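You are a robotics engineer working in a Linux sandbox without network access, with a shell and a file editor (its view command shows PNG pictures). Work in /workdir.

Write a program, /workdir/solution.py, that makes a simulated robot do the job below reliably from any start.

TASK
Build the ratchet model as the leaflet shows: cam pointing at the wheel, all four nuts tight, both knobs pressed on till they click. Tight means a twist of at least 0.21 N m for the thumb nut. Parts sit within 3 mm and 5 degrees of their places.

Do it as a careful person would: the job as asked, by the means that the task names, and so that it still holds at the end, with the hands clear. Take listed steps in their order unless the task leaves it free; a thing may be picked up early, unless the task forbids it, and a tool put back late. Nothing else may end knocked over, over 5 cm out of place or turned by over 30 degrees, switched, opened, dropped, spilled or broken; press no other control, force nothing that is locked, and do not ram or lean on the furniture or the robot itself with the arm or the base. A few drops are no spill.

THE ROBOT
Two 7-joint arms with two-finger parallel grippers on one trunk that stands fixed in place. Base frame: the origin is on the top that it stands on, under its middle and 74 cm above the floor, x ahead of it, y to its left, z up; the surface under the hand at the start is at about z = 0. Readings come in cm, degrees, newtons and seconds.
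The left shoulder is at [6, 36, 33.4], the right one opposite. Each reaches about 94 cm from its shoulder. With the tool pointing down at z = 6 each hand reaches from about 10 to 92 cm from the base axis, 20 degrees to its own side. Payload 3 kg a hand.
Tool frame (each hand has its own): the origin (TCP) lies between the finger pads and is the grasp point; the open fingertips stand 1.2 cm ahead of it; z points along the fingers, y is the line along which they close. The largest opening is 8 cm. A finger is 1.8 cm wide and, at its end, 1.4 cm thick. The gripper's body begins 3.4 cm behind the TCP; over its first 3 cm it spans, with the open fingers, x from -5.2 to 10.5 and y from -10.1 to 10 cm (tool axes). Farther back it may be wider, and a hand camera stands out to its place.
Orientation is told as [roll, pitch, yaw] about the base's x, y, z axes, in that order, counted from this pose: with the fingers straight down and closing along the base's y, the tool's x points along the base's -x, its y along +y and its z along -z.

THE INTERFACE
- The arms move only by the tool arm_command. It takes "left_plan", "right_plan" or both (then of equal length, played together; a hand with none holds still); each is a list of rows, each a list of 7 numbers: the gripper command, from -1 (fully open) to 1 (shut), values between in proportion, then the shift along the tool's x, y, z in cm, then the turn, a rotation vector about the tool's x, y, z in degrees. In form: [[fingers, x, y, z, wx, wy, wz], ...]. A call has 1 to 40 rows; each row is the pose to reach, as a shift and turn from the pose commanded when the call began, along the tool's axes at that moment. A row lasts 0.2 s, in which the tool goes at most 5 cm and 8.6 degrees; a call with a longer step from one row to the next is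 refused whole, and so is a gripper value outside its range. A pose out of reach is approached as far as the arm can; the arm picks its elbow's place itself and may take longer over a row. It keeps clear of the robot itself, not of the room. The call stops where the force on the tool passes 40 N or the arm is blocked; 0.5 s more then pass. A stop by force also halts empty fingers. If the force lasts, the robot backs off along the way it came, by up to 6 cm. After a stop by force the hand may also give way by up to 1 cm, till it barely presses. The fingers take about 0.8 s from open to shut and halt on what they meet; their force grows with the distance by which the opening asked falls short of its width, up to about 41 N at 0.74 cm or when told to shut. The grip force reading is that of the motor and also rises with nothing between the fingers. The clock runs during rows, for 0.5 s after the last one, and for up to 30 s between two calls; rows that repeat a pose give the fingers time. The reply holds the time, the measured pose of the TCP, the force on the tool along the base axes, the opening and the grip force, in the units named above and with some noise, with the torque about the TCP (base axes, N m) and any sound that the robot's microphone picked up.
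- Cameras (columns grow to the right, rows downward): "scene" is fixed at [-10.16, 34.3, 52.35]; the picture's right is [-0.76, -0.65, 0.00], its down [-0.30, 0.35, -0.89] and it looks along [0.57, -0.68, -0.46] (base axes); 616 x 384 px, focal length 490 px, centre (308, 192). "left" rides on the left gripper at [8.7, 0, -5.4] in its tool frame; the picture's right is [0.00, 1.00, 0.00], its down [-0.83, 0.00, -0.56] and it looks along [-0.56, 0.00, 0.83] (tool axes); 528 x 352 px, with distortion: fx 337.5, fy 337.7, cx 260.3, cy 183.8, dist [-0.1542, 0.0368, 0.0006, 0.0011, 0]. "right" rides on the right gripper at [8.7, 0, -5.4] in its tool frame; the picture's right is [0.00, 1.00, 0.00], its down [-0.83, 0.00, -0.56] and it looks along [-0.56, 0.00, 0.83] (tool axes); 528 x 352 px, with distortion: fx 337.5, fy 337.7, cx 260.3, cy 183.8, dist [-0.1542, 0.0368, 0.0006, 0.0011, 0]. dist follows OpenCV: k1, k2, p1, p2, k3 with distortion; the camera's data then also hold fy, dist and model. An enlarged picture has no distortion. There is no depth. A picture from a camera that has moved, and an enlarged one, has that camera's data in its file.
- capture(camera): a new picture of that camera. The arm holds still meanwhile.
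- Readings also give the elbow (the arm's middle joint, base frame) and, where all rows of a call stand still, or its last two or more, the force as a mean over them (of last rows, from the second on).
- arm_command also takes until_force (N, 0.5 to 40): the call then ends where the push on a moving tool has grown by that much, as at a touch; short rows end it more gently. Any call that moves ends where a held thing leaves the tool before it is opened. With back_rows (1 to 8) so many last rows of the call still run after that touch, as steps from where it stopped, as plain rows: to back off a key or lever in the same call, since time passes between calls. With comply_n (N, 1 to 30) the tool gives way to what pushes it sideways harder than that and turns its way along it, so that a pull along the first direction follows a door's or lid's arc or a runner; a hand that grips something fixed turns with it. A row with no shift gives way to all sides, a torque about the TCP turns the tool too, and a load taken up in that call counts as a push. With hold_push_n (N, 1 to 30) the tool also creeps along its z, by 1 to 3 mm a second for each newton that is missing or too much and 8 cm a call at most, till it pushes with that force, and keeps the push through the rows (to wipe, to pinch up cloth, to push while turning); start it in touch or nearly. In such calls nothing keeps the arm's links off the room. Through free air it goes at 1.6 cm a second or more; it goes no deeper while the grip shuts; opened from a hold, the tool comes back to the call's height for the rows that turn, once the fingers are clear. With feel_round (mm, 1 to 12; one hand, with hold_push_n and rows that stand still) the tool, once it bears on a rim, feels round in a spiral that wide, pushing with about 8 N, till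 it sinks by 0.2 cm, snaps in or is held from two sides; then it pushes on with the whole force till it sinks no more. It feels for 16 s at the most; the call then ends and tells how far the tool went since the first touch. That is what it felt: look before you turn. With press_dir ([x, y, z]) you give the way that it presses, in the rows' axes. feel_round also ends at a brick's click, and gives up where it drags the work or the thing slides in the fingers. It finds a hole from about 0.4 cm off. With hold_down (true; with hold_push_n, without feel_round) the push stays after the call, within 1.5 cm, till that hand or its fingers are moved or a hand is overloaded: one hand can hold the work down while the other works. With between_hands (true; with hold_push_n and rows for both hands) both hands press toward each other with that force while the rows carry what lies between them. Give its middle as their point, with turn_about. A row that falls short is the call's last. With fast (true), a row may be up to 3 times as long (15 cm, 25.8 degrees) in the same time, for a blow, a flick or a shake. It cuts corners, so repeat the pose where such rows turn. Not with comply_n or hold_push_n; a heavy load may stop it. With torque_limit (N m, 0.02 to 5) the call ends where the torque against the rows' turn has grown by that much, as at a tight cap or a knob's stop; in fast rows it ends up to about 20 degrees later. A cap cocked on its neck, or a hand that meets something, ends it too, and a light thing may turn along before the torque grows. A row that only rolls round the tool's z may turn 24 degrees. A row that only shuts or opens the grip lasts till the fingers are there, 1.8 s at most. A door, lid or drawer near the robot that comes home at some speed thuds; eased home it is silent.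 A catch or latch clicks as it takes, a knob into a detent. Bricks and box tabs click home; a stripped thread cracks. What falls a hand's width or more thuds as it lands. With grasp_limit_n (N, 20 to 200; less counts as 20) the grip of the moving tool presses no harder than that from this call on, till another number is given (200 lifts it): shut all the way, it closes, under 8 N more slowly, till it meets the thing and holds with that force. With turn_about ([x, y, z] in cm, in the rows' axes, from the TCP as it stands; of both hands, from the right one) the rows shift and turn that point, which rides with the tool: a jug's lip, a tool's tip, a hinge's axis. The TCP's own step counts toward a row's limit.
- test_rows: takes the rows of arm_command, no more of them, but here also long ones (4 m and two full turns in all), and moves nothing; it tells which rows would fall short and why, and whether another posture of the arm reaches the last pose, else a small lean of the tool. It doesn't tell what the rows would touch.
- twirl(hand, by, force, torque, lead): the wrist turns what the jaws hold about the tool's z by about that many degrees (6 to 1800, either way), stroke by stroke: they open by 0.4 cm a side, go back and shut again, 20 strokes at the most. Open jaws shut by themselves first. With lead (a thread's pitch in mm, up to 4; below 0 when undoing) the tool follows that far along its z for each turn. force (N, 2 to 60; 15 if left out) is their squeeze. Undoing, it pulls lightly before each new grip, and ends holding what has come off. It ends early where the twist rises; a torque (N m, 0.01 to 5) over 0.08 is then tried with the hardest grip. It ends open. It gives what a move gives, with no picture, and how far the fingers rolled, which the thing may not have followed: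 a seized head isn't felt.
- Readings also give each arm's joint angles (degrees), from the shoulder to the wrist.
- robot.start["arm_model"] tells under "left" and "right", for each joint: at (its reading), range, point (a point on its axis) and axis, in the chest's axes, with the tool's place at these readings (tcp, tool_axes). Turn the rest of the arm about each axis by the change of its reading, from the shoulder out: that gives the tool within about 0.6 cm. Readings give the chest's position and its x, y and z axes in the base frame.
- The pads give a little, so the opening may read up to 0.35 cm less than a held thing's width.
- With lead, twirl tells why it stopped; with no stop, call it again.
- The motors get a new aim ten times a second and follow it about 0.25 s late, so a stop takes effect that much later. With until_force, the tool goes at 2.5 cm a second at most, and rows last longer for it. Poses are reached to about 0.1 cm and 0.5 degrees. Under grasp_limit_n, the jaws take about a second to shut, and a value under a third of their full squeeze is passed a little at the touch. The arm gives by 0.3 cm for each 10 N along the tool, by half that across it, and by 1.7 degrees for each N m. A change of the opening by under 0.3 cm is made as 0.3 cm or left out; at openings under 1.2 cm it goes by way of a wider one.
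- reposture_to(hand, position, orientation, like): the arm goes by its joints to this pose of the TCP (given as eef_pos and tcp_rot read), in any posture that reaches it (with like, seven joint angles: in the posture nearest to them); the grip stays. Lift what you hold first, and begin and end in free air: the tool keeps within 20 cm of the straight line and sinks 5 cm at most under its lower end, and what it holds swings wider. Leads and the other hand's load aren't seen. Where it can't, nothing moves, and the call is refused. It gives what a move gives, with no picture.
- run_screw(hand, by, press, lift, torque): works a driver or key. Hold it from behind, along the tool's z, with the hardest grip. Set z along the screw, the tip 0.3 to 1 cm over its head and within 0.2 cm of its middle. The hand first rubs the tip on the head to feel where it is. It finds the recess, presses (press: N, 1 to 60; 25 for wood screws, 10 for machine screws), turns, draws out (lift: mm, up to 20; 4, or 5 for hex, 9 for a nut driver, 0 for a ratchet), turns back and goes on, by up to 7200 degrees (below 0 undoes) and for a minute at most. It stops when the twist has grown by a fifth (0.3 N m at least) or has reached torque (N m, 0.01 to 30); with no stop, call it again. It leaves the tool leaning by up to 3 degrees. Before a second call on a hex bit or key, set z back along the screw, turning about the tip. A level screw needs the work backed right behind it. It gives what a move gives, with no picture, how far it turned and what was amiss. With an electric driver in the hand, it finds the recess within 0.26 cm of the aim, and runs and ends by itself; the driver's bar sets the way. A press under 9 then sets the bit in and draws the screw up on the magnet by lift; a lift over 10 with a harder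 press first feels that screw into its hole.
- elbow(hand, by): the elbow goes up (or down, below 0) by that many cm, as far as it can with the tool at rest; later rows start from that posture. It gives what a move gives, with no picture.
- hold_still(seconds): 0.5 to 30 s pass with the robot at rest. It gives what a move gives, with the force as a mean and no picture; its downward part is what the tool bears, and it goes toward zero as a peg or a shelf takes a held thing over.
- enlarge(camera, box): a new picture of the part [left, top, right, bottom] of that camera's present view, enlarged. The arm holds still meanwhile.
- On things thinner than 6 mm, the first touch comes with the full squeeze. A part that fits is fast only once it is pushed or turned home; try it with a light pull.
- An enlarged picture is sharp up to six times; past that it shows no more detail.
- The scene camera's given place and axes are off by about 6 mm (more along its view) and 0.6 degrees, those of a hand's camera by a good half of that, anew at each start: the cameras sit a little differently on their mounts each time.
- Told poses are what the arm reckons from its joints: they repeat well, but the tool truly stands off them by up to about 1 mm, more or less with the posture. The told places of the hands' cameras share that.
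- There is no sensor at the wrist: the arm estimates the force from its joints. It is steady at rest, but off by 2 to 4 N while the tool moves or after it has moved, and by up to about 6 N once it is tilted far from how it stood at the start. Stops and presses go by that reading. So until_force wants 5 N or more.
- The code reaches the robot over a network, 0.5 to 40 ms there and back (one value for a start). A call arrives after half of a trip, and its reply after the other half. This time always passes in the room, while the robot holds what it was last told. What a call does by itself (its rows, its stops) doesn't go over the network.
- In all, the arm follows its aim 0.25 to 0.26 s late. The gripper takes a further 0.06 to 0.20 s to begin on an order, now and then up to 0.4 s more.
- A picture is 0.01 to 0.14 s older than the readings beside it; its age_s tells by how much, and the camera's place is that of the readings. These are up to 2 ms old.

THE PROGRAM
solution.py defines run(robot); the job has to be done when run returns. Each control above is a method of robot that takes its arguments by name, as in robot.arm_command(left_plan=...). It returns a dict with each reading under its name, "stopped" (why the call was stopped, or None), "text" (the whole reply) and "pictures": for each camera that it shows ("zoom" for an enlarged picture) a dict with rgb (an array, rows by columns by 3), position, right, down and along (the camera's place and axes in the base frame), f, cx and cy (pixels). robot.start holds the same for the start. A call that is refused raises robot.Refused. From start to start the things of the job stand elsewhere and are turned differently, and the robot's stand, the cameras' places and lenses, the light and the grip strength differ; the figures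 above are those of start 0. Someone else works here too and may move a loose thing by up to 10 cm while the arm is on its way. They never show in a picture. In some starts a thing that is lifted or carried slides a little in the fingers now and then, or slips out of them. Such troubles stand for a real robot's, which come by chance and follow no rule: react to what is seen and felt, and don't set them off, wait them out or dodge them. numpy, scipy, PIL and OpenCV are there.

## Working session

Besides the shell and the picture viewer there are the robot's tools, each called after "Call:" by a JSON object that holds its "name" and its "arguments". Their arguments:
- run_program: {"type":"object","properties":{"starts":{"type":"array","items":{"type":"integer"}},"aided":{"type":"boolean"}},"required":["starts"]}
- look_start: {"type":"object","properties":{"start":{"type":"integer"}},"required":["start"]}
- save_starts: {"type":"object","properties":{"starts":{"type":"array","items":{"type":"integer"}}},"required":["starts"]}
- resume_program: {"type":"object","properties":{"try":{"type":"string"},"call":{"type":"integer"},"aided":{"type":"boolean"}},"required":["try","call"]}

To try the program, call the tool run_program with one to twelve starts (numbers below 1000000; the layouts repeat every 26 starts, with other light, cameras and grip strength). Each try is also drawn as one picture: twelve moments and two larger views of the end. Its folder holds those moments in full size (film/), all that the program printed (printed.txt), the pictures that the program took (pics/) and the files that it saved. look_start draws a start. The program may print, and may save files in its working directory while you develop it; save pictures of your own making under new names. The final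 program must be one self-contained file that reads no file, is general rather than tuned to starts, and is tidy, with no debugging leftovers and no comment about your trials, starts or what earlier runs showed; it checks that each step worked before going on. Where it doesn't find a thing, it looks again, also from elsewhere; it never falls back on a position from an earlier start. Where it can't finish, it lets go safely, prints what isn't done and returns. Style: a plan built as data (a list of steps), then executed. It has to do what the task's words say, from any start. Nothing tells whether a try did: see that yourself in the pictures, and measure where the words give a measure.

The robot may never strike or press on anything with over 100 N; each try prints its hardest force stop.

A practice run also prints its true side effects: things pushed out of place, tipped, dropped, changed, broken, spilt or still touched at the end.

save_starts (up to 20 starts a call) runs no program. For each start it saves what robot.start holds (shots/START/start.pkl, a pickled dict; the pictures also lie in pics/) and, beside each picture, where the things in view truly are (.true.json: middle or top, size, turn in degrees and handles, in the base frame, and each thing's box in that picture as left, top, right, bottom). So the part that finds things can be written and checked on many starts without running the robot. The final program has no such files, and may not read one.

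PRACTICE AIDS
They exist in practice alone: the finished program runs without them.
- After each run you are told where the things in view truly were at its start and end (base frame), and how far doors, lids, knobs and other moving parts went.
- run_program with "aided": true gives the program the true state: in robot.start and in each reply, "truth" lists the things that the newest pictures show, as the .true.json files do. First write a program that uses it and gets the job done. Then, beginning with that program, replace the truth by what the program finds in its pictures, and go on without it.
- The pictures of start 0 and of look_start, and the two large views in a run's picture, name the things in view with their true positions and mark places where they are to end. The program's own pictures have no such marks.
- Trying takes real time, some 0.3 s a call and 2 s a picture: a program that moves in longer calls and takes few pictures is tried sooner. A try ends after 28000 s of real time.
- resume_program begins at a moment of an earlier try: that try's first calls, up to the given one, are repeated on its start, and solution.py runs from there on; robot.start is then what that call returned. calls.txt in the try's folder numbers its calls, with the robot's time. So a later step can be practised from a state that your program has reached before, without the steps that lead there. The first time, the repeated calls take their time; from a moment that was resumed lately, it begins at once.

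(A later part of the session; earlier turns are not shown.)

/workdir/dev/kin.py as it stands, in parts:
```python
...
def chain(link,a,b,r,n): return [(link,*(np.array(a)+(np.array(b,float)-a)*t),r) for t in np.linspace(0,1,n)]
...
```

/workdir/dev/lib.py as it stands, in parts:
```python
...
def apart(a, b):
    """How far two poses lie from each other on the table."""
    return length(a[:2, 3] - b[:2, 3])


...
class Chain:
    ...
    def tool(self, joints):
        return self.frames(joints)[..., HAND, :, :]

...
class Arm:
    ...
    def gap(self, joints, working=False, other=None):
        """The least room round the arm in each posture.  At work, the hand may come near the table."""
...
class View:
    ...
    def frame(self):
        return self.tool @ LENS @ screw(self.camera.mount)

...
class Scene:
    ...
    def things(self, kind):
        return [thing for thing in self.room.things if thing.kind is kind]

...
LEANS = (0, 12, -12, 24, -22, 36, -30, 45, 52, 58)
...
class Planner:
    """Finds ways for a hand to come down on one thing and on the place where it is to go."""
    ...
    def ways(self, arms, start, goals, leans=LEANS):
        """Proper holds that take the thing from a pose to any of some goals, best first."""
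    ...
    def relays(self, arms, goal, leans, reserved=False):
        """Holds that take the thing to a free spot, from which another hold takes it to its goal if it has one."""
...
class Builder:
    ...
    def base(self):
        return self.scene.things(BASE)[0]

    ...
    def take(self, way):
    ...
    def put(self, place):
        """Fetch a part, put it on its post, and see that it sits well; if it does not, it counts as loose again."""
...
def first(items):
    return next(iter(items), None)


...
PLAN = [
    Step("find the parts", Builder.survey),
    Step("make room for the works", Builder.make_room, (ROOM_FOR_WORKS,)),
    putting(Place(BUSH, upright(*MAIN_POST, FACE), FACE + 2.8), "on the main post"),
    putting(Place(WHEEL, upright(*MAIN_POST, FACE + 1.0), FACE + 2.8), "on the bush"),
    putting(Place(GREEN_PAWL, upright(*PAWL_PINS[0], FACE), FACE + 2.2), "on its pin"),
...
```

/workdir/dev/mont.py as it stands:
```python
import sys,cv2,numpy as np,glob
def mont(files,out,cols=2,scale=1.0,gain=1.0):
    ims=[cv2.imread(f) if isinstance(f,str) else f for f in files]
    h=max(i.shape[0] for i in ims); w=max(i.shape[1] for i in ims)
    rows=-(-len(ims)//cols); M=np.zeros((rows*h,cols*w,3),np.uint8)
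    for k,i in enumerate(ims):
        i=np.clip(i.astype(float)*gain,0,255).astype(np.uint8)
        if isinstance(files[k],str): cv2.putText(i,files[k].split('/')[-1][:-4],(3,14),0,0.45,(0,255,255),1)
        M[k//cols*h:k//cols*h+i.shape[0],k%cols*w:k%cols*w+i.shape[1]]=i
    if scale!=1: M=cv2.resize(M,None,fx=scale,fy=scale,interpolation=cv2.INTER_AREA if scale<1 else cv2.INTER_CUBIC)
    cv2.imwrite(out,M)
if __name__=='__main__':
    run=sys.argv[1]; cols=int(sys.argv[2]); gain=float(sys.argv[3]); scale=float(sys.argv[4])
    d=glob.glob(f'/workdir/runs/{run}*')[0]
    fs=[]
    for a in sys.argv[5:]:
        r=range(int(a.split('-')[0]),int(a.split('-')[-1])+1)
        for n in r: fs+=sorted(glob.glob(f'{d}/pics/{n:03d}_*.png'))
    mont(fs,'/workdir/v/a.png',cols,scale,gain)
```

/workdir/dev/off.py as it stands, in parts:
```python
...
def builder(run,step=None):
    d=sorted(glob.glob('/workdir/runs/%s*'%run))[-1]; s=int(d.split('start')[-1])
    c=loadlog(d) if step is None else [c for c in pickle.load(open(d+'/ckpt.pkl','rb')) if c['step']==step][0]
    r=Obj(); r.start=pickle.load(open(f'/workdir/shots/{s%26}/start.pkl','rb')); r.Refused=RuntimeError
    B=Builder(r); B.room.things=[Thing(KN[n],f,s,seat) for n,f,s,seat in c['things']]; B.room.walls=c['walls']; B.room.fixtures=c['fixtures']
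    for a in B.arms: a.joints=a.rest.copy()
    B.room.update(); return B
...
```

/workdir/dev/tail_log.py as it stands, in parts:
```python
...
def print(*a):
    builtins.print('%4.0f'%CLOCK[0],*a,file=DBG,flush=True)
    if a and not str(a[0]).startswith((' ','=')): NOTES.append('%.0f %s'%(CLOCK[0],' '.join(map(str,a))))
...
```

Call:
{"name": "run_program", "arguments": {"starts": [0,1,2,3,4,5,6,8,9,10,11,22], "aided": true}}

```text
start 0: the program ran to its end; ended at 201 s after 247 calls; force stops 0; side effects: none; picture: runs/053_start0/film.png
truly, at the start (base frame, cm): ratchet model base middle [33.4, -42.2, 3.7], turned -89.0 degrees; wide bronze bush middle [19.8, -37.3, 0.5], turned -49.0 degrees; toothed ratchet wheel middle [27.8, -16.1, 2.5], turned 102.0 degrees; green model pawl middle [27.2, -77.3, 1.1], turned 55.0 degrees; red model pawl middle [33.8, -71.2, 1.1], turned -111.0 degrees; yellow selector cam middle [12.8, -13.1, 2.9], turned -138.0 degrees; black spring block middle [55.3, -72.3, 1.1], turned 177.0 degrees; black spring block middle [47.4, -42.3, 1.1], turned 41.0 degrees; cover spacer middle [22.4, -54.4, 1.9], turned 57.0 degrees; cover spacer middle [63.8, -71.9, 1.9], turned -97.0 degrees; cover spacer middle [11.2, -66.9, 1.9], turned 141.0 degrees; cover spacer middle [22.0, -73.1, 1.9], turned 87.0 degrees; clear model cover middle [42.5, -17.0, 1.2], turned -90.0 degrees; thumb nut middle [29.7, -57.6, 0.8], turned 49.0 degrees; thumb nut middle [42.6, -64.1, 0.8], turned -23.0 degrees; thumb nut middle [33.8, -63.1, 0.8], turned -111.0 degrees
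truly, at the end (base frame, cm): ratchet model base middle [33.4, -42.2, 3.7], turned -89.0 degrees; wide bronze bush middle [19.8, -37.3, 0.5], turned -49.0 degrees; toothed ratchet wheel middle [27.8, -16.1, 2.5], turned 102.0 degrees; green model pawl middle [27.2, -77.3, 1.1], turned 55.0 degrees; red model pawl middle [33.8, -71.2, 1.1], turned -111.0 degrees; yellow selector cam middle [12.8, -13.1, 2.9], turned -138.0 degrees; black spring block middle [47.4, -42.3, 1.1], turned 41.0 degrees; cover spacer middle [22.4, -54.4, 1.9], turned 57.0 degrees; clear model cover middle [42.5, -17.0, 1.2], turned -90.0 degrees; thumb nut middle [29.7, -57.6, 0.8], turned 49.0 degrees; big purple knob middle [47.3, -33.8, 1.6], turned -83.0 degrees; small yellow knob middle [47.5, -49.5, 1.1], turned -71.0 degrees; model leaflet middle [61.7, -42.8, 13.3], turned -88.0 degrees; display sign middle [35.0, 3.0, 6.0], turned 0.0 degrees; stepped display side middle [31.0, 10.0, 10.1], turned -90.0 degrees
113 put the bush on the main post: reposture_to was refused: it found no way there; nothing moved | 132 put the bush on the main post: reposture_to was refused: it found no way there; nothing moved | 148 put the bush on the main post: reposture_to was refused: it found no way there; nothing moved | 167 put the bush on the main post: reposture_to was refused: it found no way there; nothing moved | 185 put the bush on the main post: reposture_to was refused: it found no way there; nothing moved | 201 put the bush on the main post: reposture_to was refused: it found no way there; nothing moved | 201 GAVE UP 2 | 201 real 191s

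start 1: the program ran to its end; ended at 384 s after 337 calls; force stops 0; side effects: none; picture: runs/053_start1/film.png
truly, at the start (base frame, cm): ratchet model base middle [26.9, -39.1, 3.7], turned -13.0 degrees; wide bronze bush middle [17.1, -7.4, 0.5], turned 21.0 degrees; toothed ratchet wheel middle [20.2, -21.3, 2.5], turned -66.0 degrees; green model pawl middle [40.4, -70.6, 1.1], turned -73.0 degrees; red model pawl middle [26.5, -59.3, 1.1], turned 6.0 degrees; yellow selector cam middle [24.7, -5.3, 2.9], turned -147.0 degrees; black spring block middle [29.8, -71.7, 1.1], turned 155.0 degrees; cover spacer middle [44.9, -60.1, 1.9], turned -53.0 degrees; cover spacer middle [38.7, -80.4, 1.9], turned -79.0 degrees; cover spacer middle [40.7, -59.5, 1.9], turned -35.0 degrees; cover spacer middle [45.9, -77.0, 1.9], turned 61.0 degrees; clear model cover middle [39.6, -12.6, 1.2], turned -71.0 degrees; thumb nut middle [41.6, -53.2, 0.8], turned -100.0 degrees; thumb nut middle [34.9, -55.8, 0.8], turned 79.0 degrees; thumb nut middle [34.8, -63.5, 0.8], turned -102.0 degrees; thumb nut middle [24.6, -70.9, 0.8], turned -88.0 degrees
truly, at the end (base frame, cm): ratchet model base middle [36.1, -36.2, 3.7], turned -17.0 degrees; toothed ratchet wheel middle [20.2, -21.3, 2.5], turned -66.0 degrees; green model pawl middle [40.4, -70.6, 1.1], turned -73.0 degrees; red model pawl middle [26.5, -59.3, 1.1], turned 6.0 degrees; yellow selector cam middle [24.7, -5.3, 2.9], turned -147.0 degrees; cover spacer middle [38.7, -80.4, 1.9], turned -79.0 degrees; cover spacer middle [40.7, -59.5, 1.9], turned -35.0 degrees; cover spacer middle [45.9, -77.0, 1.9], turned 61.0 degrees; clear model cover middle [39.6, -12.6, 1.2], turned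 -71.0 degrees; thumb nut middle [34.9, -55.8, 0.8], turned 79.0 degrees; thumb nut middle [34.8, -63.5, 0.8], turned -102.0 degrees; big purple knob middle [28.8, -64.9, 1.6], turned -13.0 degrees; display sign middle [35.0, 3.0, 6.0], turned 0.0 degrees; stepped display side middle [31.0, 10.0, 10.1], turned -90.0 degrees; slotted panel rest middle [35.0, 10.0, 1.3], turned -90.0 degrees; stepped display side middle [31.0, 17.0, 10.1], turned -90.0 degrees
232 put the bush on the main post: the bush is not between the fingers | 291 put the wheel on the bush: the right hand fell short | 310 put the wheel on the bush: the right hand fell short | 328 put the wheel on the bush: the right hand fell short | 347 put the wheel on the bush: the right hand fell short | 366 put the wheel on the bush: the right hand fell short | 384 put the wheel on the bush: the right hand fell short | 384 GAVE UP 3 | 384 real 253s

start 2: the program ran to its end; ended at 760 s after 568 calls; force stops 0; side effects: none; picture: runs/053_start2/film.png
truly, at the start (base frame, cm): ratchet model base middle [22.5, -36.0, 3.7], turned 83.0 degrees; wide bronze bush middle [27.8, -18.7, 0.5], turned 30.0 degrees; toothed ratchet wheel middle [16.4, -11.6, 2.5], turned 52.0 degrees; green model pawl middle [56.8, -65.0, 1.1], turned 47.0 degrees; red model pawl middle [36.5, -45.9, 1.1], turned -133.0 degrees; yellow selector cam middle [25.9, -6.3, 2.9], turned 65.0 degrees; black spring block middle [44.9, -43.7, 1.1], turned 135.0 degrees; cover spacer middle [45.3, -70.4, 1.9], turned 12.0 degrees; cover spacer middle [29.4, -58.3, 1.9], turned -65.0 degrees; cover spacer middle [65.3, -63.2, 1.9], turned 17.0 degrees; clear model cover middle [42.3, -5.2, 1.2], turned -96.0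 degrees; thumb nut middle [38.3, -33.2, 0.8], turned 87.0 degrees; thumb nut middle [39.0, -53.5, 0.8], turned -110.0 degrees; thumb nut middle [34.6, -61.7, 0.8], turned -4.0 degrees; big purple knob middle [35.9, -26.8, 1.6], turned 83.0 degrees; small yellow knob middle [47.7, -32.6, 1.1], turned 116.0 degrees
truly, at the end (base frame, cm): ratchet model base middle [34.0, -28.3, 3.7], turned 87.0 degrees; toothed ratchet wheel middle [33.8, -32.1, 5.1], turned 4.0 degrees; green model pawl middle [31.1, -25.5, 2.7], turned 86.0 degrees; red model pawl middle [37.2, -25.8, 2.7], turned 88.0 degrees; yellow selector cam middle [34.1, -25.8, 4.5], turned 86.0 degrees; black spring block middle [38.9, -26.7, 2.7], turned -93.0 degrees; black spring block middle [29.3, -26.1, 2.7], turned 87.0 degrees; cover spacer middle [39.5, -37.6, 3.5], turned -115.0 degrees; cover spacer middle [28.5, -19.0, 3.5], turned -19.0 degrees; cover spacer middle [40.4, -19.6, 3.5], turned 69.0 degrees; cover spacer middle [65.3, -63.2, 1.9], turned 17.0 degrees; clear model cover middle [42.3, -5.2, 1.2], turned -96.0 degrees; thumb nut middle [48.2, -62.5, 0.8], turned 60.0 degrees; thumb nut middle [39.0, -53.5, 0.8], turned -110.0 degrees; thumb nut middle [34.6, -61.7, 0.8], turned -4.0 degrees; big purple knob middle [43.9, -58.1, 1.6], turned -15.0 degrees
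546 put the spacer on stud 1: the spacer is not where it was | 681 put the spacer on stud 4: no free path | 700 put the spacer on stud 4: no free path | 714 put the spacer on stud 4: no free path | 730 put the spacer on stud 4: no free path | 745 put the spacer on stud 4: no free path | 760 put the spacer on stud 4: no free path | 760 GAVE UP 13 | 760 real 530s

start 3: the program ran to its end; ended at 247 s after 268 calls; force stops 0; side effects: none; picture: runs/053_start3/film.png
truly, at the start (base frame, cm): ratchet model base middle [20.2, -15.2, 3.7], turned 79.0 degrees; wide bronze bush middle [16.4, 7.9, 0.5], turned -19.0 degrees; toothed ratchet wheel middle [24.5, 4.6, 2.5], turned -82.0 degrees; green model pawl middle [18.3, -44.6, 1.1], turned 122.0 degrees; red model pawl middle [32.4, -59.4, 1.1], turned 23.0 degrees; yellow selector cam middle [26.8, 14.3, 2.9], turned -147.0 degrees; black spring block middle [50.5, -47.8, 1.1], turned 176.0 degrees; cover spacer middle [24.5, -33.4, 1.9], turned 79.0 degrees; cover spacer middle [37.4, -24.4, 1.9], turned 142.0 degrees; cover spacer middle [35.7, -35.2, 1.9], turned -161.0 degrees; cover spacer middle [43.1, -25.5, 1.9], turned 43.0 degrees; clear model cover middle [40.0, -1.6, 1.2], turned -93.0 degrees; thumb nut middle [43.5, -30.5, 0.8], turned -13.0 degrees; thumb nut middle [43.7, -39.3, 0.8], turned -18.0 degrees; thumb nut middle [26.8, -52.1, 0.8], turned -127.0 degrees; thumb nut middle [39.8, -53.1, 0.8], turned -118.0 degrees
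truly, at the end (base frame, cm): ratchet model base middle [20.2, -15.2, 3.7], turned 79.0 degrees; toothed ratchet wheel middle [19.5, -18.9, 5.1], turned -4.0 degrees; green model pawl middle [18.3, -44.6, 1.1], turned 122.0 degrees; yellow selector cam middle [26.8, 14.3, 2.9], turned -147.0 degrees; black spring block middle [12.0, -47.0, 1.1], turned 112.0 degrees; black spring block middle [50.5, -47.8, 1.1], turned 176.0 degrees; cover spacer middle [24.5, -33.4, 1.9], turned 79.0 degrees; cover spacer middle [37.4, -24.4, 1.9], turned 142.0 degrees; cover spacer middle [35.7, -35.2, 1.9], turned -161.0 degrees; cover spacer middle [43.1, -25.5, 1.9], turned 43.0 degrees; clear model cover middle [40.0, -1.6, 1.2], turned -93.0 degrees; thumb nut middle [43.5, -30.5, 0.8], turned -13.0 degrees; thumb nut middle [43.7, -39.3, 0.8], turned -18.0 degrees; thumb nut middle [39.8, -53.1, 0.8], turned -118.0 degrees; big purple knob middle [36.0, -18.7, 1.6], turned 9.0 degrees; small yellow knob middle [48.5, -20.2, 1.1], turned -153.0 degrees
156 put the green pawl on its pin: reposture_to was refused: it found no way there; nothing moved | 174 put the green pawl on its pin: reposture_to was refused: it found no way there; nothing moved | 192 put the green pawl on its pin: reposture_to was refused: it found no way there; nothing moved | 210 put the green pawl on its pin: reposture_to was refused: it found no way there; nothing moved | 228 put the green pawl on its pin: reposture_to was refused: it found no way there; nothing moved | 247 put the green pawl on its pin: reposture_to was refused: it found no way there; nothing moved | 247 GAVE UP 4 | 247 real 198s

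start 4: the program ran to its end; ended at 1424 s after 1209 calls; force stops 3, the hardest at 40 N; side effects: none; picture: runs/053_start4/film.png
truly, at the start (base frame, cm): ratchet model base middle [32.5, -52.0, 3.7], turned -90.0 degrees; wide bronze bush middle [20.2, -50.5, 0.5], turned -37.0 degrees; toothed ratchet wheel middle [26.4, -29.3, 2.5], turned -162.0 degrees; green model pawl middle [14.0, -56.1, 1.1], turned -18.0 degrees; red model pawl middle [17.2, -67.0, 1.1], turned -139.0 degrees; yellow selector cam middle [24.9, -17.5, 2.9], turned 125.0 degrees; black spring block middle [30.6, -78.5, 1.1], turned 15.0 degrees; black spring block middle [16.1, -74.2, 1.1], turned -32.0 degrees; cover spacer middle [36.7, -65.3, 1.9], turned -30.0 degrees; cover spacer middle [17.3, -80.8, 1.9], turned -102.0 degrees; cover spacer middle [46.3, -65.7, 1.9], turned -147.0 degrees; cover spacer middle [25.3, -69.6, 1.9], turned -145.0 degrees; clear model cover middle [42.0, -23.5, 1.2], turned -89.0 degrees; thumb nut middle [39.6, -70.8, 0.8], turned -134.0 degrees; thumb nut middle [52.4, -76.5, 0.8], turned -79.0 degrees; thumb nut middle [46.6, -70.8, 0.8], turned 132.0 degrees
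truly, at the end (base frame, cm): ratchet model base middle [34.4, -51.3, 3.7], turned -96.0 degrees; toothed ratchet wheel middle [34.8, -47.6, 5.1], turned 154.0 degrees; green model pawl middle [37.1, -54.2, 2.7], turned -96.0 degrees; red model pawl middle [31.1, -53.5, 2.7], turned -95.0 degrees; yellow selector cam middle [34.1, -53.7, 4.5], turned -95.0 degrees; black spring block middle [39.0, -53.6, 2.7], turned -96.0 degrees; black spring block middle [29.4, -52.6, 2.7], turned 84.0 degrees; cover spacer middle [39.3, -60.9, 3.5], turned -26.0 degrees; cover spacer middle [41.4, -43.1, 3.5], turned 69.0 degrees; cover spacer middle [29.4, -41.7, 3.5], turned -24.0 degrees; cover spacer middle [27.5, -59.6, 3.5], turned 163.0 degrees; clear model cover middle [34.3, -51.4, 6.5], turned -97.0 degrees; thumb nut middle [39.3, -60.9, 6.6], turned 22.0 degrees; thumb nut middle [41.4, -43.1, 6.6], turned 4.0 degrees; thumb nut middle [29.4, -41.7, 6.6], turned 34.0 degrees; thumb nut middle [27.4, -59.6, 6.6], turned -139.0 degrees
565 put the thumb nut on stud 1: the thumb nut slipped out of the fingers | 759 put the thumb nut on stud 2: the thumb nut is not between the fingers | 1391 see that the cam points at the wheel: the cam is not in its place | 1398 see that the cam points at the wheel: the cam is not in its place | 1405 see that the cam points at the wheel: the cam is not in its place | 1411 see that the cam points at the wheel: the cam is not in its place | 1418 see that the cam points at the wheel: the cam is not in its place | 1424 see that the cam points at the wheel: the cam is not in its place | 1424 GAVE UP 28 | 1424 real 984s

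start 5: the program ran to its end; ended at 620 s after 531 calls; force stops 0; side effects: none; picture: runs/053_start5/film.png
truly, at the start (base frame, cm): ratchet model base middle [19.7, -15.9, 3.7], turned -173.0 degrees; wide bronze bush middle [8.7, 0.5, 0.5], turned 148.0 degrees; toothed ratchet wheel middle [19.4, 1.4, 2.5], turned 130.0 degrees; green model pawl middle [42.5, -15.9, 1.1], turned 175.0 degrees; red model pawl middle [28.1, -43.1, 1.1], turned 41.0 degrees; yellow selector cam middle [29.6, 4.9, 2.9], turned -69.0 degrees; black spring block middle [47.2, -30.1, 1.1], turned -46.0 degrees; black spring block middle [51.5, -45.1, 1.1], turned 101.0 degrees; cover spacer middle [19.5, -27.4, 1.9], turned -64.0 degrees; cover spacer middle [39.6, -46.7, 1.9], turned 59.0 degrees; cover spacer middle [37.2, -9.5, 1.9], turned -109.0 degrees; cover spacer middle [34.4, -35.6, 1.9], turned -15.0 degrees; clear model cover middle [42.7, 14.7, 1.2], turned -89.0 degrees; thumb nut middle [31.3, -30.8, 0.8], turned 89.0 degrees; thumb nut middle [41.2, -33.1, 0.8], turned 139.0 degrees; thumb nut middle [22.9, -32.8, 0.8], turned -138.0 degrees
truly, at the end (base frame, cm): ratchet model base middle [23.1, -14.2, 3.7], turned -178.0 degrees; toothed ratchet wheel middle [26.8, -14.1, 5.1], turned -123.0 degrees; green model pawl middle [20.5, -17.3, 2.7], turned -179.0 degrees; red model pawl middle [20.4, -11.3, 2.7], turned -177.0 degrees; yellow selector cam middle [20.7, -14.3, 4.5], turned -178.0 degrees; black spring block middle [21.5, -19.1, 2.7], turned -178.0 degrees; black spring block middle [21.1, -9.5, 2.7], turned 2.0 degrees; cover spacer middle [19.5, -27.4, 1.9], turned -64.0 degrees; cover spacer middle [37.2, -9.5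, 1.9], turned -109.0 degrees; cover spacer middle [34.4, -35.6, 1.9], turned -15.0 degrees; clear model cover middle [42.7, 14.7, 1.2], turned -89.0 degrees; thumb nut middle [31.3, -30.8, 0.8], turned 89.0 degrees; thumb nut middle [41.2, -33.1, 0.8], turned 139.0 degrees; thumb nut middle [22.9, -32.8, 0.8], turned -138.0 degrees; thumb nut middle [44.3, -40.5, 0.8], turned -16.0 degrees; big purple knob middle [38.3, -1.5, 1.6], turned -80.0 degrees
182 put the wheel on the bush: the wheel is not where it was | 194 put the wheel on the bush: the wheel is not where it was | 523 put the spacer on stud 1: the right hand fell short | 546 put the spacer on stud 1: the right hand fell short | 565 put the spacer on stud 1: reposture_to was refused: it found no way there; nothing moved | 584 put the spacer on stud 1: reposture_to was refused: it found no way there; nothing moved | 601 put the spacer on stud 1: reposture_to was refused: it found no way there; nothing moved | 620 put the spacer on stud 1: reposture_to was refused: it found no way there; nothing moved | 620 GAVE UP 10 | 620 real 394s

start 6: the program ran to its end; ended at 797 s after 711 calls; force stops 0; side effects: none; picture: runs/053_start6/film.png
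truly, at the start (base frame, cm): ratchet model base middle [30.6, -32.1, 3.7], turned -89.0 degrees; wide bronze bush middle [13.6, -18.0, 0.5], turned 12.0 degrees; toothed ratchet wheel middle [26.0, -2.5, 2.5], turned -85.0 degrees; yellow selector cam middle [15.4, 3.0, 2.9], turned 174.0 degrees; black spring block middle [12.5, -25.6, 1.1], turned -33.0 degrees; black spring block middle [44.8, -54.1, 1.1], turned -91.0 degrees; cover spacer middle [49.3, -40.1, 1.9], turned -38.0 degrees; cover spacer middle [37.0, -52.3, 1.9], turned 155.0 degrees; cover spacer middle [46.5, -48.6, 1.9], turned -125.0 degrees; clear model cover middle [41.5, -5.8, 1.2], turned -93.0 degrees; thumb nut middle [28.6, -46.3, 0.8], turned -105.0 degrees; thumb nut middle [35.8, -47.6, 0.8], turned -137.0 degrees; thumb nut middle [38.9, -60.6, 0.8], turned 134.0 degrees; thumb nut middle [45.6, -66.4, 0.8], turned -56.0 degrees; big purple knob middle [47.8, -29.1, 1.6], turned 131.0 degrees; small yellow knob middle [43.7, -40.3, 1.1], turned 113.0 degrees
truly, at the end (base frame, cm): ratchet model base middle [33.3, -29.7, 3.7], turned -94.0 degrees; toothed ratchet wheel middle [33.6, -25.9, 5.1], turned 48.0 degrees; green model pawl middle [36.2, -32.6, 2.7], turned -94.0 degrees; red model pawl middle [30.1, -32.2, 2.7], turned -93.0 degrees; yellow selector cam middle [33.2, -32.2, 4.5], turned -94.0 degrees; black spring block middle [12.5, -25.6, 1.1], turned -33.0 degrees; black spring block middle [38.1, -31.8, 2.7], turned -94.0 degrees; cover spacer middle [49.3, -40.1, 1.9], turned -38.0 degrees; clear model cover middle [41.5, -5.8, 1.2], turned -93.0 degrees; big purple knob middle [47.8, -29.1, 1.6], turned 131.0 degrees; small yellow knob middle [43.7, -40.3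, 1.1], turned 113.0 degrees; display sign middle [35.0, 13.0, 6.0], turned 0.0 degrees; stepped display side middle [31.0, 20.0, 10.1], turned -90.0 degrees; slotted panel rest middle [35.0, 20.0, 1.3], turned -90.0 degrees; stepped display side middle [31.0, 27.0, 10.1], turned -90.0 degrees
base is not where it was | 499 put the cam between the pawls, pointing at the wheel: the base is not where it was | 574 put the cam between the pawls, pointing at the wheel: the base is not where it was | 691 put the spring block beside the red pawl: reposture_to was refused: it found no way there; nothing moved | 714 put the spring block beside the red pawl: reposture_to was refused: it found no way there; nothing moved | 734 put the spring block beside the red pawl: reposture_to was refused: it found no way there; nothing moved | 756 put the spring block beside the red pawl: reposture_to was refused: it found no way there; nothing moved | 777 put the spring block beside the red pawl: reposture_to was refused: it found no way there; nothing moved | 797 put the spring block beside the red pawl: reposture_to was refused: it found no way there; nothing moved | 797 GAVE UP 8 | 797 real 602s

start 8: the program ran to its end; ended at 1087 s after 1420 calls; force stops 0; side effects: none; picture: runs/053_start8/film.png
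truly, at the start (base frame, cm): ratchet model base middle [32.9, -9.8, 3.7], turned -86.0 degrees; toothed ratchet wheel middle [26.4, 10.9, 2.5], turned 77.0 degrees; green model pawl middle [19.6, -1.1, 1.1], turned -166.0 degrees; red model pawl middle [29.0, -36.9, 1.1], turned 89.0 degrees; black spring block middle [19.0, -23.0, 1.1], turned -9.0 degrees; black spring block middle [21.6, -37.4, 1.1], turned -100.0 degrees; cover spacer middle [58.9, -42.5, 1.9], turned 153.0 degrees; cover spacer middle [48.0, -43.5, 1.9], turned -60.0 degrees; cover spacer middle [56.8, -48.5, 1.9], turned 101.0 degrees; cover spacer middle [36.9, -26.0, 1.9], turned -52.0 degrees; clear model cover middle [41.2, 14.5, 1.2], turned -94.0 degrees; thumb nut middle [46.6, -17.4, 0.8], turned -130.0 degrees; thumb nut middle [30.4, -26.5, 0.8], turned 165.0 degrees; thumb nut middle [34.6, -35.9, 0.8], turned -41.0 degrees; thumb nut middle [35.6, -48.6, 0.8], turned -152.0 degrees; big purple knob middle [45.9, -8.9, 1.6], turned -52.0 degrees
truly, at the end (base frame, cm): ratchet model base middle [32.9, -9.8, 3.7], turned -86.0 degrees; clear model cover middle [41.2, 14.5, 1.2], turned -94.0 degrees; thumb nut middle [30.4, -26.5, 0.8], turned 165.0 degrees; thumb nut middle [34.6, -35.9, 0.8], turned -41.0 degrees; thumb nut middle [35.6, -48.6, 0.8], turned -152.0 degrees
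356 put the spacer on stud 1: the spacer slipped out of the fingers | 796 put the spacer on stud 4: no spacer was found | 855 put the spacer on stud 4: no spacer was found | 912 put the spacer on stud 4: no spacer was found | 969 put the spacer on stud 4: no spacer was found | 1028 put the spacer on stud 4: no spacer was found | 1087 put the spacer on stud 4: no spacer was found | 1087 GAVE UP 13 | 1087 real 737s

start 9: the program ran to its end; ended at 692 s after 917 calls; force stops 0; side effects: none; picture: runs/053_start9/film.png
truly, at the start (base frame, cm): ratchet model base middle [27.1, -20.8, 3.7], turned 173.0 degrees; wide bronze bush middle [13.6, 5.0, 0.5], turned -83.0 degrees; toothed ratchet wheel middle [6.9, -10.5, 2.5], turned 9.0 degrees; green model pawl middle [26.0, -35.0, 1.1], turned 83.0 degrees; red model pawl middle [28.0, -47.9, 1.1], turned -117.0 degrees; yellow selector cam middle [22.6, 5.2, 2.9], turned 34.0 degrees; black spring block middle [43.3, -47.7, 1.1], turned 134.0 degrees; cover spacer middle [41.1, -55.2, 1.9], turned 2.0 degrees; cover spacer middle [52.6, -60.1, 1.9], turned 110.0 degrees; cover spacer middle [42.1, -40.3, 1.9], turned 157.0 degrees; clear model cover middle [39.5, 4.9, 1.2], turned -100.0 degrees; thumb nut middle [31.1, -35.0, 0.8], turned -24.0 degrees; thumb nut middle [40.7, -35.3, 0.8], turned 171.0 degrees; thumb nut middle [37.3, -41.8, 0.8], turned 113.0 degrees; thumb nut middle [37.6, -49.2, 0.8], turned 31.0 degrees; big purple knob middle [47.9, -12.4, 1.6], turned -96.0 degrees
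truly, at the end (base frame, cm): ratchet model base middle [28.3, -15.4, 3.7], turned 148.0 degrees; toothed ratchet wheel middle [31.6, -17.4, 5.1], turned -1.0 degrees; green model pawl middle [24.5, -16.6, 2.7], turned 147.0 degrees; red model pawl middle [27.8, -11.4, 2.7], turned 148.0 degrees; yellow selector cam middle [28.2, 7.3, 1.1], turned 53.0 degrees; black spring block middle [17.4, -43.2, 1.1], turned -93.0 degrees; black spring block middle [43.3, -47.7, 1.1], turned 134.0 degrees; cover spacer middle [15.2, -52.0, 1.9], turned -67.0 degrees; cover spacer middle [41.1, -55.2, 1.9], turned 2.0 degrees; cover spacer middle [52.6, -60.1, 1.9], turned 110.0 degrees; cover spacer middle [42.1, -40.3, 1.9], turned 157.0 degrees; clear model cover middle [39.5, 4.9, 1.2], turned -100.0 degrees; thumb nut middle [37.6, -30.8, 0.8], turned -20.0 degrees; thumb nut middle [40.7, -35.3, 0.8], turned 171.0 degrees; thumb nut middle [37.3, -41.8, 0.8], turned 113.0 degrees; thumb nut middle [37.6, -49.2, 0.8], turned 31.0 degrees
308 put the cam between the pawls, pointing at the wheel: the cam slipped out of the fingers | 433 put the cam between the pawls, pointing at the wheel: no cam was found | 498 put the cam between the pawls, pointing at the wheel: no cam was found | 562 put the cam between the pawls, pointing at the wheel: no cam was found | 627 put the cam between the pawls, pointing at the wheel: no cam was found | 692 put the cam between the pawls, pointing at the wheel: no cam was found | 692 GAVE UP 6 | 692 real 532s

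start 10: the program ran to its end; ended at 480 s after 380 calls; force stops 0; side effects: none; picture: runs/053_start10/film.png
truly, at the start (base frame, cm): ratchet model base middle [22.4, -16.1, 3.7], turned 77.0 degrees; wide bronze bush middle [24.4, 0.3, 0.5], turned 171.0 degrees; toothed ratchet wheel middle [20.5, 8.9, 2.5], turned 114.0 degrees; green model pawl middle [27.4, -42.8, 1.1], turned 7.0 degrees; red model pawl middle [22.9, -37.1, 1.1], turned -164.0 degrees; black spring block middle [15.3, -44.3, 1.1], turned -3.0 degrees; black spring block middle [49.7, -40.6, 1.1], turned -147.0 degrees; cover spacer middle [47.5, -4.8, 1.9], turned 37.0 degrees; cover spacer middle [31.6, 2.0, 1.9], turned -172.0 degrees; cover spacer middle [39.4, -15.7, 1.9], turned -42.0 degrees; cover spacer middle [41.4, -39.2, 1.9], turned -135.0 degrees; clear model cover middle [42.5, 13.0, 1.2], turned -90.0 degrees; thumb nut middle [32.5, -31.6, 0.8], turned -81.0 degrees; thumb nut middle [45.8, -31.2, 0.8], turned -87.0 degrees; thumb nut middle [35.9, -40.9, 0.8], turned -83.0 degrees; thumb nut middle [27.9, -48.1, 0.8], turned 51.0 degrees
truly, at the end (base frame, cm): ratchet model base middle [22.4, -16.1, 3.7], turned 77.0 degrees; toothed ratchet wheel middle [21.6, -19.8, 5.1], turned -27.0 degrees; green model pawl middle [20.0, -12.8, 2.7], turned 76.0 degrees; red model pawl middle [26.0, -14.2, 2.7], turned 78.0 degrees; yellow selector cam middle [23.0, -13.7, 4.5], turned 80.0 degrees; black spring block middle [15.3, -44.3, 1.1], turned -3.0 degrees; black spring block middle [49.7, -40.6, 1.1], turned -147.0 degrees; cover spacer middle [47.5, -4.8, 1.9], turned 37.0 degrees; cover spacer middle [31.6, 2.0, 1.9], turned -172.0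 degrees; cover spacer middle [39.4, -15.7, 1.9], turned -42.0 degrees; clear model cover middle [42.5, 13.0, 1.2], turned -90.0 degrees; thumb nut middle [45.8, -31.2, 0.8], turned -87.0 degrees; big purple knob middle [36.5, -4.3, 1.6], turned -4.0 degrees; small yellow knob middle [45.4, -22.4, 1.1], turned 122.0 degrees
250 put the cam between the pawls, pointing at the wheel: the right hand fell short | 317 put the spring block beside the green pawl: reposture_to was refused: it found no way there; nothing moved | 348 put the spring block beside the green pawl: reposture_to was refused: it found no way there; nothing moved | 381 put the spring block beside the green pawl: reposture_to was refused: it found no way there; nothing moved | 416 put the spring block beside the green pawl: reposture_to was refused: it found no way there; nothing moved | 448 put the spring block beside the green pawl: reposture_to was refused: it found no way there; nothing moved | 480 put the spring block beside the green pawl: reposture_to was refused: it found no way there; nothing moved | 480 GAVE UP 7 | 480 real 407s

start 11: the program ran to its end; ended at 191 s after 240 calls; force stops 0; side effects: none; picture: runs/053_start11/film.png
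truly, at the start (base frame, cm): ratchet model base middle [32.5, -17.0, 3.7], turned -90.0 degrees; wide bronze bush middle [18.1, -31.5, 0.5], turned -69.0 degrees; toothed ratchet wheel middle [16.4, -8.5, 2.5], turned -53.0 degrees; green model pawl middle [18.9, -48.9, 1.1], turned 111.0 degrees; red model pawl middle [35.7, -45.9, 1.1], turned 12.0 degrees; yellow selector cam middle [14.5, 15.2, 2.9], turned -45.0 degrees; black spring block middle [34.3, -53.0, 1.1], turned -86.0 degrees; black spring block middle [18.5, -26.1, 1.1], turned -112.0 degrees; cover spacer middle [14.2, -19.8, 1.9], turned 128.0 degrees; cover spacer middle [23.3, -37.4, 1.9], turned 91.0 degrees; cover spacer middle [43.6, -21.6, 1.9], turned -67.0 degrees; cover spacer middle [25.9, -44.4, 1.9], turned -167.0 degrees; clear model cover middle [36.4, 8.8, 1.2], turned -92.0 degrees; thumb nut middle [30.0, -34.7, 0.8], turned -118.0 degrees; thumb nut middle [47.4, -40.4, 0.8], turned -60.0 degrees; thumb nut middle [37.4, -37.0, 0.8], turned -110.0 degrees
truly, at the end (base frame, cm): ratchet model base middle [32.5, -17.0, 3.7], turned -90.0 degrees; wide bronze bush middle [18.1, -31.5, 0.5], turned -69.0 degrees; toothed ratchet wheel middle [16.4, -8.5, 2.5], turned -53.0 degrees; green model pawl middle [18.9, -48.9, 1.1], turned 111.0 degrees; yellow selector cam middle [14.5, 15.2, 2.9], turned -45.0 degrees; black spring block middle [18.5, -26.1, 1.1], turned -112.0 degrees; cover spacer middle [14.2, -19.8, 1.9], turned 128.0 degrees; cover spacer middle [43.6, -21.6, 1.9], turned -67.0 degrees; clear model cover middle [36.4, 8.8, 1.2], turned -92.0 degrees; thumb nut middle [47.4, -40.4, 0.8], turned -60.0 degrees; big purple knob middle [45.5, -8.7, 1.6], turned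 -160.0 degrees; small yellow knob middle [42.6, -30.8, 1.1], turned -9.0 degrees; model leaflet middle [62.4, -17.0, 13.3], turned -90.0 degrees
99 put the bush on the main post: reposture_to was refused: it found no way there; nothing moved | 117 put the bush on the main post: reposture_to was refused: it found no way there; nothing moved | 138 put the bush on the main post: reposture_to was refused: it found no way there; nothing moved | 156 put the bush on the main post: reposture_to was refused: it found no way there; nothing moved | 175 put the bush on the main post: reposture_to was refused: it found no way there; nothing moved | 190 put the bush on the main post: reposture_to was refused: it found no way there; nothing moved | 190 GAVE UP 2 | 190 real 182s

start 22: the program ran to its end; ended at 1362 s after 1157 calls; force stops 0; side effects: none; picture: runs/053_start22/film.png
truly, at the start (base frame, cm): ratchet model base middle [34.9, -12.0, 3.7], turned -93.0 degrees; wide bronze bush middle [12.2, -5.7, 0.5], turned -155.0 degrees; toothed ratchet wheel middle [13.2, 18.7, 2.5], turned -144.0 degrees; green model pawl middle [44.8, -44.7, 1.1], turned -78.0 degrees; red model pawl middle [23.8, -27.7, 1.1], turned 21.0 degrees; yellow selector cam middle [26.2, 16.4, 2.9], turned 168.0 degrees; black spring block middle [15.4, -16.0, 1.1], turned -122.0 degrees; black spring block middle [22.0, -13.5, 1.1], turned -25.0 degrees; cover spacer middle [49.7, -46.8, 1.9], turned 180.0 degrees; cover spacer middle [57.1, -41.3, 1.9], turned 3.0 degrees; cover spacer middle [38.3, -28.2, 1.9], turned -49.0 degrees; cover spacer middle [44.2, -37.4, 1.9], turned 9.0 degrees; clear model cover middle [43.8, 14.2, 1.2], turned -90.0 degrees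; thumb nut middle [31.8, -32.4, 0.8], turned -101.0 degrees; thumb nut middle [44.9, -32.8, 0.8], turned -89.0 degrees; thumb nut middle [37.2, -41.0, 0.8], turned -57.0 degrees
truly, at the end (base frame, cm): ratchet model base middle [34.7, -11.9, 3.7], turned -94.0 degrees; toothed ratchet wheel middle [35.0, -8.1, 5.1], turned 80.0 degrees; green model pawl middle [37.5, -14.7, 2.7], turned -93.0 degrees; red model pawl middle [31.6, -14.3, 2.7], turned -94.0 degrees; yellow selector cam middle [34.6, -14.4, 4.5], turned -94.0 degrees; black spring block middle [29.8, -13.4, 2.7], turned 86.0 degrees; black spring block middle [39.4, -14.0, 2.7], turned -93.0 degrees; cover spacer middle [41.3, -3.4, 3.5], turned 146.0 degrees; cover spacer middle [29.4, -2.6, 3.5], turned -132.0 degrees; cover spacer middle [40.1, -21.2, 3.5], turned 112.0 degrees; cover spacer middle [28.2, -20.5, 3.5], turned -13.0 degrees; clear model cover middle [34.8, -11.9, 6.5], turned -94.0 degrees; thumb nut middle [28.1, -20.5, 6.6], turned 55.0 degrees; thumb nut middle [40.1, -21.3, 6.6], turned -137.0 degrees; thumb nut middle [29.3, -2.6, 6.6], turned -178.0 degrees; thumb nut middle [41.3, -3.3, 6.6], turned -132.0 degrees
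1330 see that the cam points at the wheel: the cam is not in its place | 1336 see that the cam points at the wheel: the cam is not in its place | 1343 see that the cam points at the wheel: the cam is not in its place | 1350 see that the cam points at the wheel: the cam is not in its place | 1356 see that the cam points at the wheel: the cam is not in its place | 1362 see that the cam points at the wheel: the cam is not in its place | 1362 GAVE UP 28 | 1362 real 959s
```

```bash
cd /workdir; for s in 0 11 3; do echo == $s; grep -v identify runs/053_start$s/dbg.txt | sed -n '2,200p' | grep -B3 -m1 refused | cut -c1-170; done; tail -32 runs/053_start0/calls.txt | cut -c1-260
```

```text
== 0
 106 == step 1 make room for the works
 107 == step 2 put the bush on the main post
 107   take bush right lean -12 lift 4.5 cost 54/29 
 113 put the bush on the main post: reposture_to was refused: it found no way there; nothing moved
== 11
  89 == step 1 make room for the works
  90 == step 2 put the bush on the main post
  90   take bush right lean -22 lift 4.5 cost 72/23 
  99 put the bush on the main post: reposture_to was refused: it found no way there; nothing moved
== 3
 148    placed [ 0.04 -0.03 -0.02 -6.51]
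 150 == step 4 put the green pawl on its pin
 150   take green pawl right lean -12 lift 4.5 cost 55/23 
 156 put the green pawl on its pin: reposture_to was refused: it found no way there; nothing moved
197 162.9 s reposture_to
198 164.4 s reposture_to
199 165.7 s reposture_to
200 166.7 s reposture_to
201 168.2 s arm_command
202 169.1 s arm_command
203 170.6 s reposture_to
204 172.6 s reposture_to
205 174.7 s reposture_to
206 175.8 s hold_still
207 175.8 s enlarge
208 175.8 s enlarge
209 175.8 s enlarge
210 175.9 s enlarge
211 179.3 s reposture_to
212 181.2 s reposture_to
213 182.8 s reposture_to
214 183.9 s reposture_to
215 184.9 s reposture_to
216 186.2 s arm_command
217 187.1 s arm_command
218 189.0 s reposture_to
219 190.8 s reposture_to
220 192.7 s reposture_to
221 193.7 s hold_still
222 193.8 s enlarge
223 193.8 s enlarge
224 193.8 s enlarge
225 193.9 s enlarge
226 197.5 s reposture_to
227 199.8 s reposture_to
228 200.8 s reposture_to
```

```bash
cd /workdir/dev && export OMP_NUM_THREADS=1 OPENBLAS_NUM_THREADS=1 && cat > terms.py <<'E'
from off import *
N='table wall mast other outer body fore'.split()
def terms(arm,q,working=True):
    keep=np.min; got=[]
    def spy(a,*k,**kw):
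        if isinstance(a,list) and len(a)==7: got.append(np.array(a))
        return keep(a,*k,**kw)
    np.min=spy
    try: arm.gap(q,working=working,other=arm.other.rest)
    finally: np.min=keep
    return got[-1]
def say(arm,q): 
    t=terms(arm,q[None])[:,0]; return '%s %s %s'%(q.round().astype(int),arm.chain.tool(q)[:3,3].round(1),' '.join('%s %.1f'%(n,v) for n,v in zip(N,t) if v<5))
E
cat > t.py <<'E'
from terms import *
for s,step in ((0,2),(11,2),(3,4),(6,8),(10,7),(5,10),(1,3),(2,13)):
    B=builder('053_start%d'%s if s!=1 else '053_start1/../053_start1',step) if s not in (1,2) else None
    if B is None:
        import off; g=off.glob.glob; off.glob.glob=lambda p:[p.rstrip('*')]; B=builder('053_start%d'%s,step); off.glob.glob=g
    place=PLAN[step].arguments[0]; goal=B.base.frame@place.seat
    loose=sorted((t for t in B.scene.things(place.kind) if t.seat is None),key=lambda t:apart(t.frame,goal))
    P=[Planner(B.room,t) for t in loose]
    w=first(w for p in P for w in p.ways(B.arms,p.thing.frame,[goal])) or first(w for p in P for w in p.relays(B.arms,goal,LEANS))
    print(s,place.kind.name,w.arm.side,w.rough)
    for n,q in (('take',w.take.joints),('hover',w.take.hover),('put',w.put.joints),('phover',w.put.hover)): print('   ',n,say(w.arm,q))
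E
python3 t.py; for s in 6 10 5 1 2; do echo == $s; grep -v identify ../runs/053_start$s/dbg.txt | grep -B4 -m1 "refused\|fell short\|no free" | cut -c1-130; done
```

```text
0 bush right False
    take [  -7   24  -12 -161 -153  189   15] [ 19.9 -37.3   1.7] table 4.5 outer 2.2 body 1.2
    hover [   9   14  -25 -163 -160  197   25] [ 19.9 -37.3   6.2] outer 2.6 body 1.6
    put [  -2    9   -3 -168   -3  165 -138] [ 33.3 -38.4   3.4] 
    phover [  -2  -14   -3 -171   -4  144 -138] [ 33.3 -38.4  12.2] 
11 bush right False
    take [   1   30   -6 -157 -152  197   30] [ 18.3 -31.5   1.7] table 2.4 outer 0.7 body 0.6
    hover [   9   20  -11 -160 -156  204   37] [ 18.3 -31.5   6.2] outer 1.2 body 1.3
    put [  32   16    6 -150   12  145 -123] [ 32.5 -13.2   3.8] table 4.7
    phover [  32    1    6 -151   11  131 -121] [ 32.5 -13.2  12.2] 
3 green pawl right False
    take [ -45   22   -6 -163 -152  188   24] [ 17.3 -42.8   2.1] wall 1.2 outer 1.7 body 0.7
    hover [ -28   12  -18 -165 -159  197   35] [ 17.3 -42.8   6.6] wall 0.7 outer 2.2 body 1.2
    put [   9   25    0 -152  137  194   36] [ 29.  -41.8   2.1] 
    phover [ -13    6   16 -153  156  210    9] [ 29.  -41.7  12.6] 
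6 spring block right False
    take [  41   29   24 -156  154  201   78] [ 12.5 -25.    2.9] outer 2.3 body 1.3
    hover [  31   20   33 -159  162  208   69] [ 12.5 -25.    7.4] outer 2.6 body 1.6
    put [  48   20    2 -145   -7  143 -138] [29.7 -8.   2.9] 
    phover [  48    2    3 -147   -4  127 -141] [29.8 -8.  13.4] 
10 spring block right True
    take [  92   79  -60 -165   75   90  -18] [ 16.5 -42.8   2.2] wall 1.5 outer 1.1 body 0.6
    hover [  97   78  -69 -168   67   87  -18] [ 16.5 -42.8   6.7] wall 1.5 mast 4.2 outer 1.5 body 0.5
    put [  26   29    1 -133  -15  118   39] [ 38.5 -23.5   2.2] table 4.1
    phover [  26   14    1 -135  -13  105   36] [ 38.5 -23.5  12.7] 
5 spacer right False
    take [  11   20    1 -160 -154  192 -135] [ 19.6 -27.4   3.4] outer 2.4 body 1.4
    hover [  21   10   -6 -162 -159  200 -126] [ 19.6 -27.4   7.9] outer 2.7 body 1.7
    put [   2   23   58 -162  144  195  -42] [ 14.3 -20.5   5.3] outer 2.2 body 1.2
    phover [ -46   20  104 -162  162  211  -61] [ 14.3 -20.5  13.9] outer 0.3 body 1.9
1 wheel right False
    take [   2   18   17 -160 -143  189 -108] [ 20.3 -21.1   4.4] outer 2.5 body 1.5
    hover [  16   -5    9 -161 -155  210  -86] [ 20.3 -21.1  14.9] outer 3.4 body 2.4
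    put [ -21   14    0 -155 -135  197  -93] [ 32.5 -35.1   7.2] 
    phover [  -7    1   -8 -152 -155  209  -66] [ 32.5 -35.1  14.9] 
2 spacer right True
    take [-59  54  37 -99 -45 137  84] [ 64.7 -64.    1.9] table 1.5 wall 2.2
    hover [ -62   49   40 -101  -43  134   83] [ 64.7 -64.    6.4] table 3.2 wall 2.2
    put [  49   20    0 -155   -1  175   81] [31.  -6.2  1.9] 
    phover [  49   -1    1 -158    0  157   80] [31.  -6.3 12.4] 
== 6
 677    171 placed spring block [ 38.43 -31.83   2.25 -93.86] d [-0.02  0.04  0.05 -0.15] 0.87/0.84 T [38.1, -31.8, 2.7] -94.0 t0
 677    placed [-0.04 -0.02  0.05 -0.15]
 678 == step 8 put the spring block beside the red pawl
 678   take spring block right lean -22 lift 4.5 cost 54/10 
 691 put the spring block beside the red pawl: reposture_to was refused: it found no way there; nothing moved
== 10
 235    placed [ 0.03 -0.   -0.02 -0.24]
 236 == step 6 put the cam between the pawls, pointing at the wheel
 236   take cam right lean 0 lift 10.5 cost 47/33 
 247    71 hover cam [ 13.82  18.08   0.04 -75.86] d [ -0.01  -0.2    0.04 -18.05] 0.64/1.00 T [13.8, 18.7, 2.9] -94.0 t0
 250 put the cam between the pawls, pointing at the wheel: the right hand fell short
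== 5
 512 == step 9 make room for the spacers
 513 == step 10 put the spacer on stud 1
 513   take spacer right lean 12 lift 4.5 cost 51/65 
 521    109 hover spacer [ 19.53 -27.23   0.06   0.86] d [-0.07  0.15  0.06  0.61] 0.75/0.94 T [19.5, -27.4, 1.9] -64.0 t0
 523 put the spacer on stud 1: the right hand fell short
== 1
 279    placed [ 0.03  0.03  0.02 -2.5 ]
 280 == step 3 put the wheel on the bush
 280   take wheel right lean 12 lift 10.5 cost 52/19 
 289    68 hover wheel [ 20.4  -21.29  -0.01  -2.19] d [ 0.1  -0.2  -0.01 -1.51] 0.59/1.00 T [20.2, -21.3, 2.5] -66.0 t0
 291 put the wheel on the bush: the right hand fell short
== 2
 679    119 placed spacer [  39.53  -37.68    1.85 -150.51] d [-0.05  0.03  0.01  2.74] 1.00/0.48 T [39.5, -37.6, 3.5] -115.0 t0
 679    placed [ 0.03 -0.05  0.01  2.74]
 681 == step 13 put the spacer on stud 4
 681   take spacer right lean 0 lift 4.5 cost 67/8 ROUGH
 681 put the spacer on stud 4: no free path
```

```bash
cd /workdir/dev && cat orc.py | cut -c1-220; ls ../v | head -60 | tr '\n' ' '; grep -h "fell short\|out of reach" -r ../runs/0[0-4]*/printed.txt | cut -c1-330 | sort | uniq | head -8
```

```text
from off import *
room,cams=world(7); 
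O=[]
for r in ('042','043'): O+=pickle.load(open(rundir(r)+'/oracle.pkl','rb'))
import collections
print(collections.Counter(re.sub(r'[-\d.]+','#',t)[:230] for _,_,t in O).most_common(8))
res=[]
for side,tool,t in O:
    ok='no clear posture' not in t and 'no posture' not in t
    c=np.array([6,-36]); 
    if length(tool[:2,3]-c)>28.1 or length(tool[:2,3])<length(tool[:2,3]-c): continue
    hb=BALLS[BALL_LINK==HAND]; C=carry(tool,hb[:,:3]); 
    ch=cams['right'].arm.chain; B0=ch.balls(cams['right'].arm.rest); sel=BALL_LINK<2
    g=(length(C[:,None]-B0[sel])-hb[:,3:]-BALLS[sel,3]).min(1)
    res.append((side,ok,g[:6].min(),g[6:9].min(),g[9:11].min(),g[11],180-tilt_of(tool),np.degrees(np.arctan2(*(tool[:2,3]-c)[::-1]))))
for side in ('right','left'):
  for k,n in ((2,'body'),(4,'cam'),(5,'bump')):
    R=[r for r in res if r[0]==side and r[k]<=min(r[2],r[4],r[5])]
    print(side,n,'feasible least',np.sort([r[k] for r in R if r[1]])[:8],'infeasible most',np.sort([r[k] for r in R if not r[1]])[::-1][:10])
a.png b.png map0.pkl map1.pkl map10.pkl map11.pkl map12.pkl map13.pkl map14.pkl map15.pkl map16.pkl map17.pkl map18.pkl map19.pkl map2.pkl map20.pkl map21.pkl map22.pkl map23.pkl map24.pkl map25.pkl map3.pkl map4.pkl map5.pkl map6.pkl map7.pkl map8.pkl map9.pkl scenes_a.png scenes_b.png 1 out of reach
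17 out of reach
2 out of reach
21 out of reach
3 out of reach
[(7, array([ 6.3, -0.5,  3. ]), None), (5, 'the right hand fell short'), (3, 'the right hand fell short')]
out of reach
right hand out of reach, approached as far as the arm can: row 1 (row 1: the arm would meet the robot's body; short by 0.7 cm and 0.0 degrees)
```

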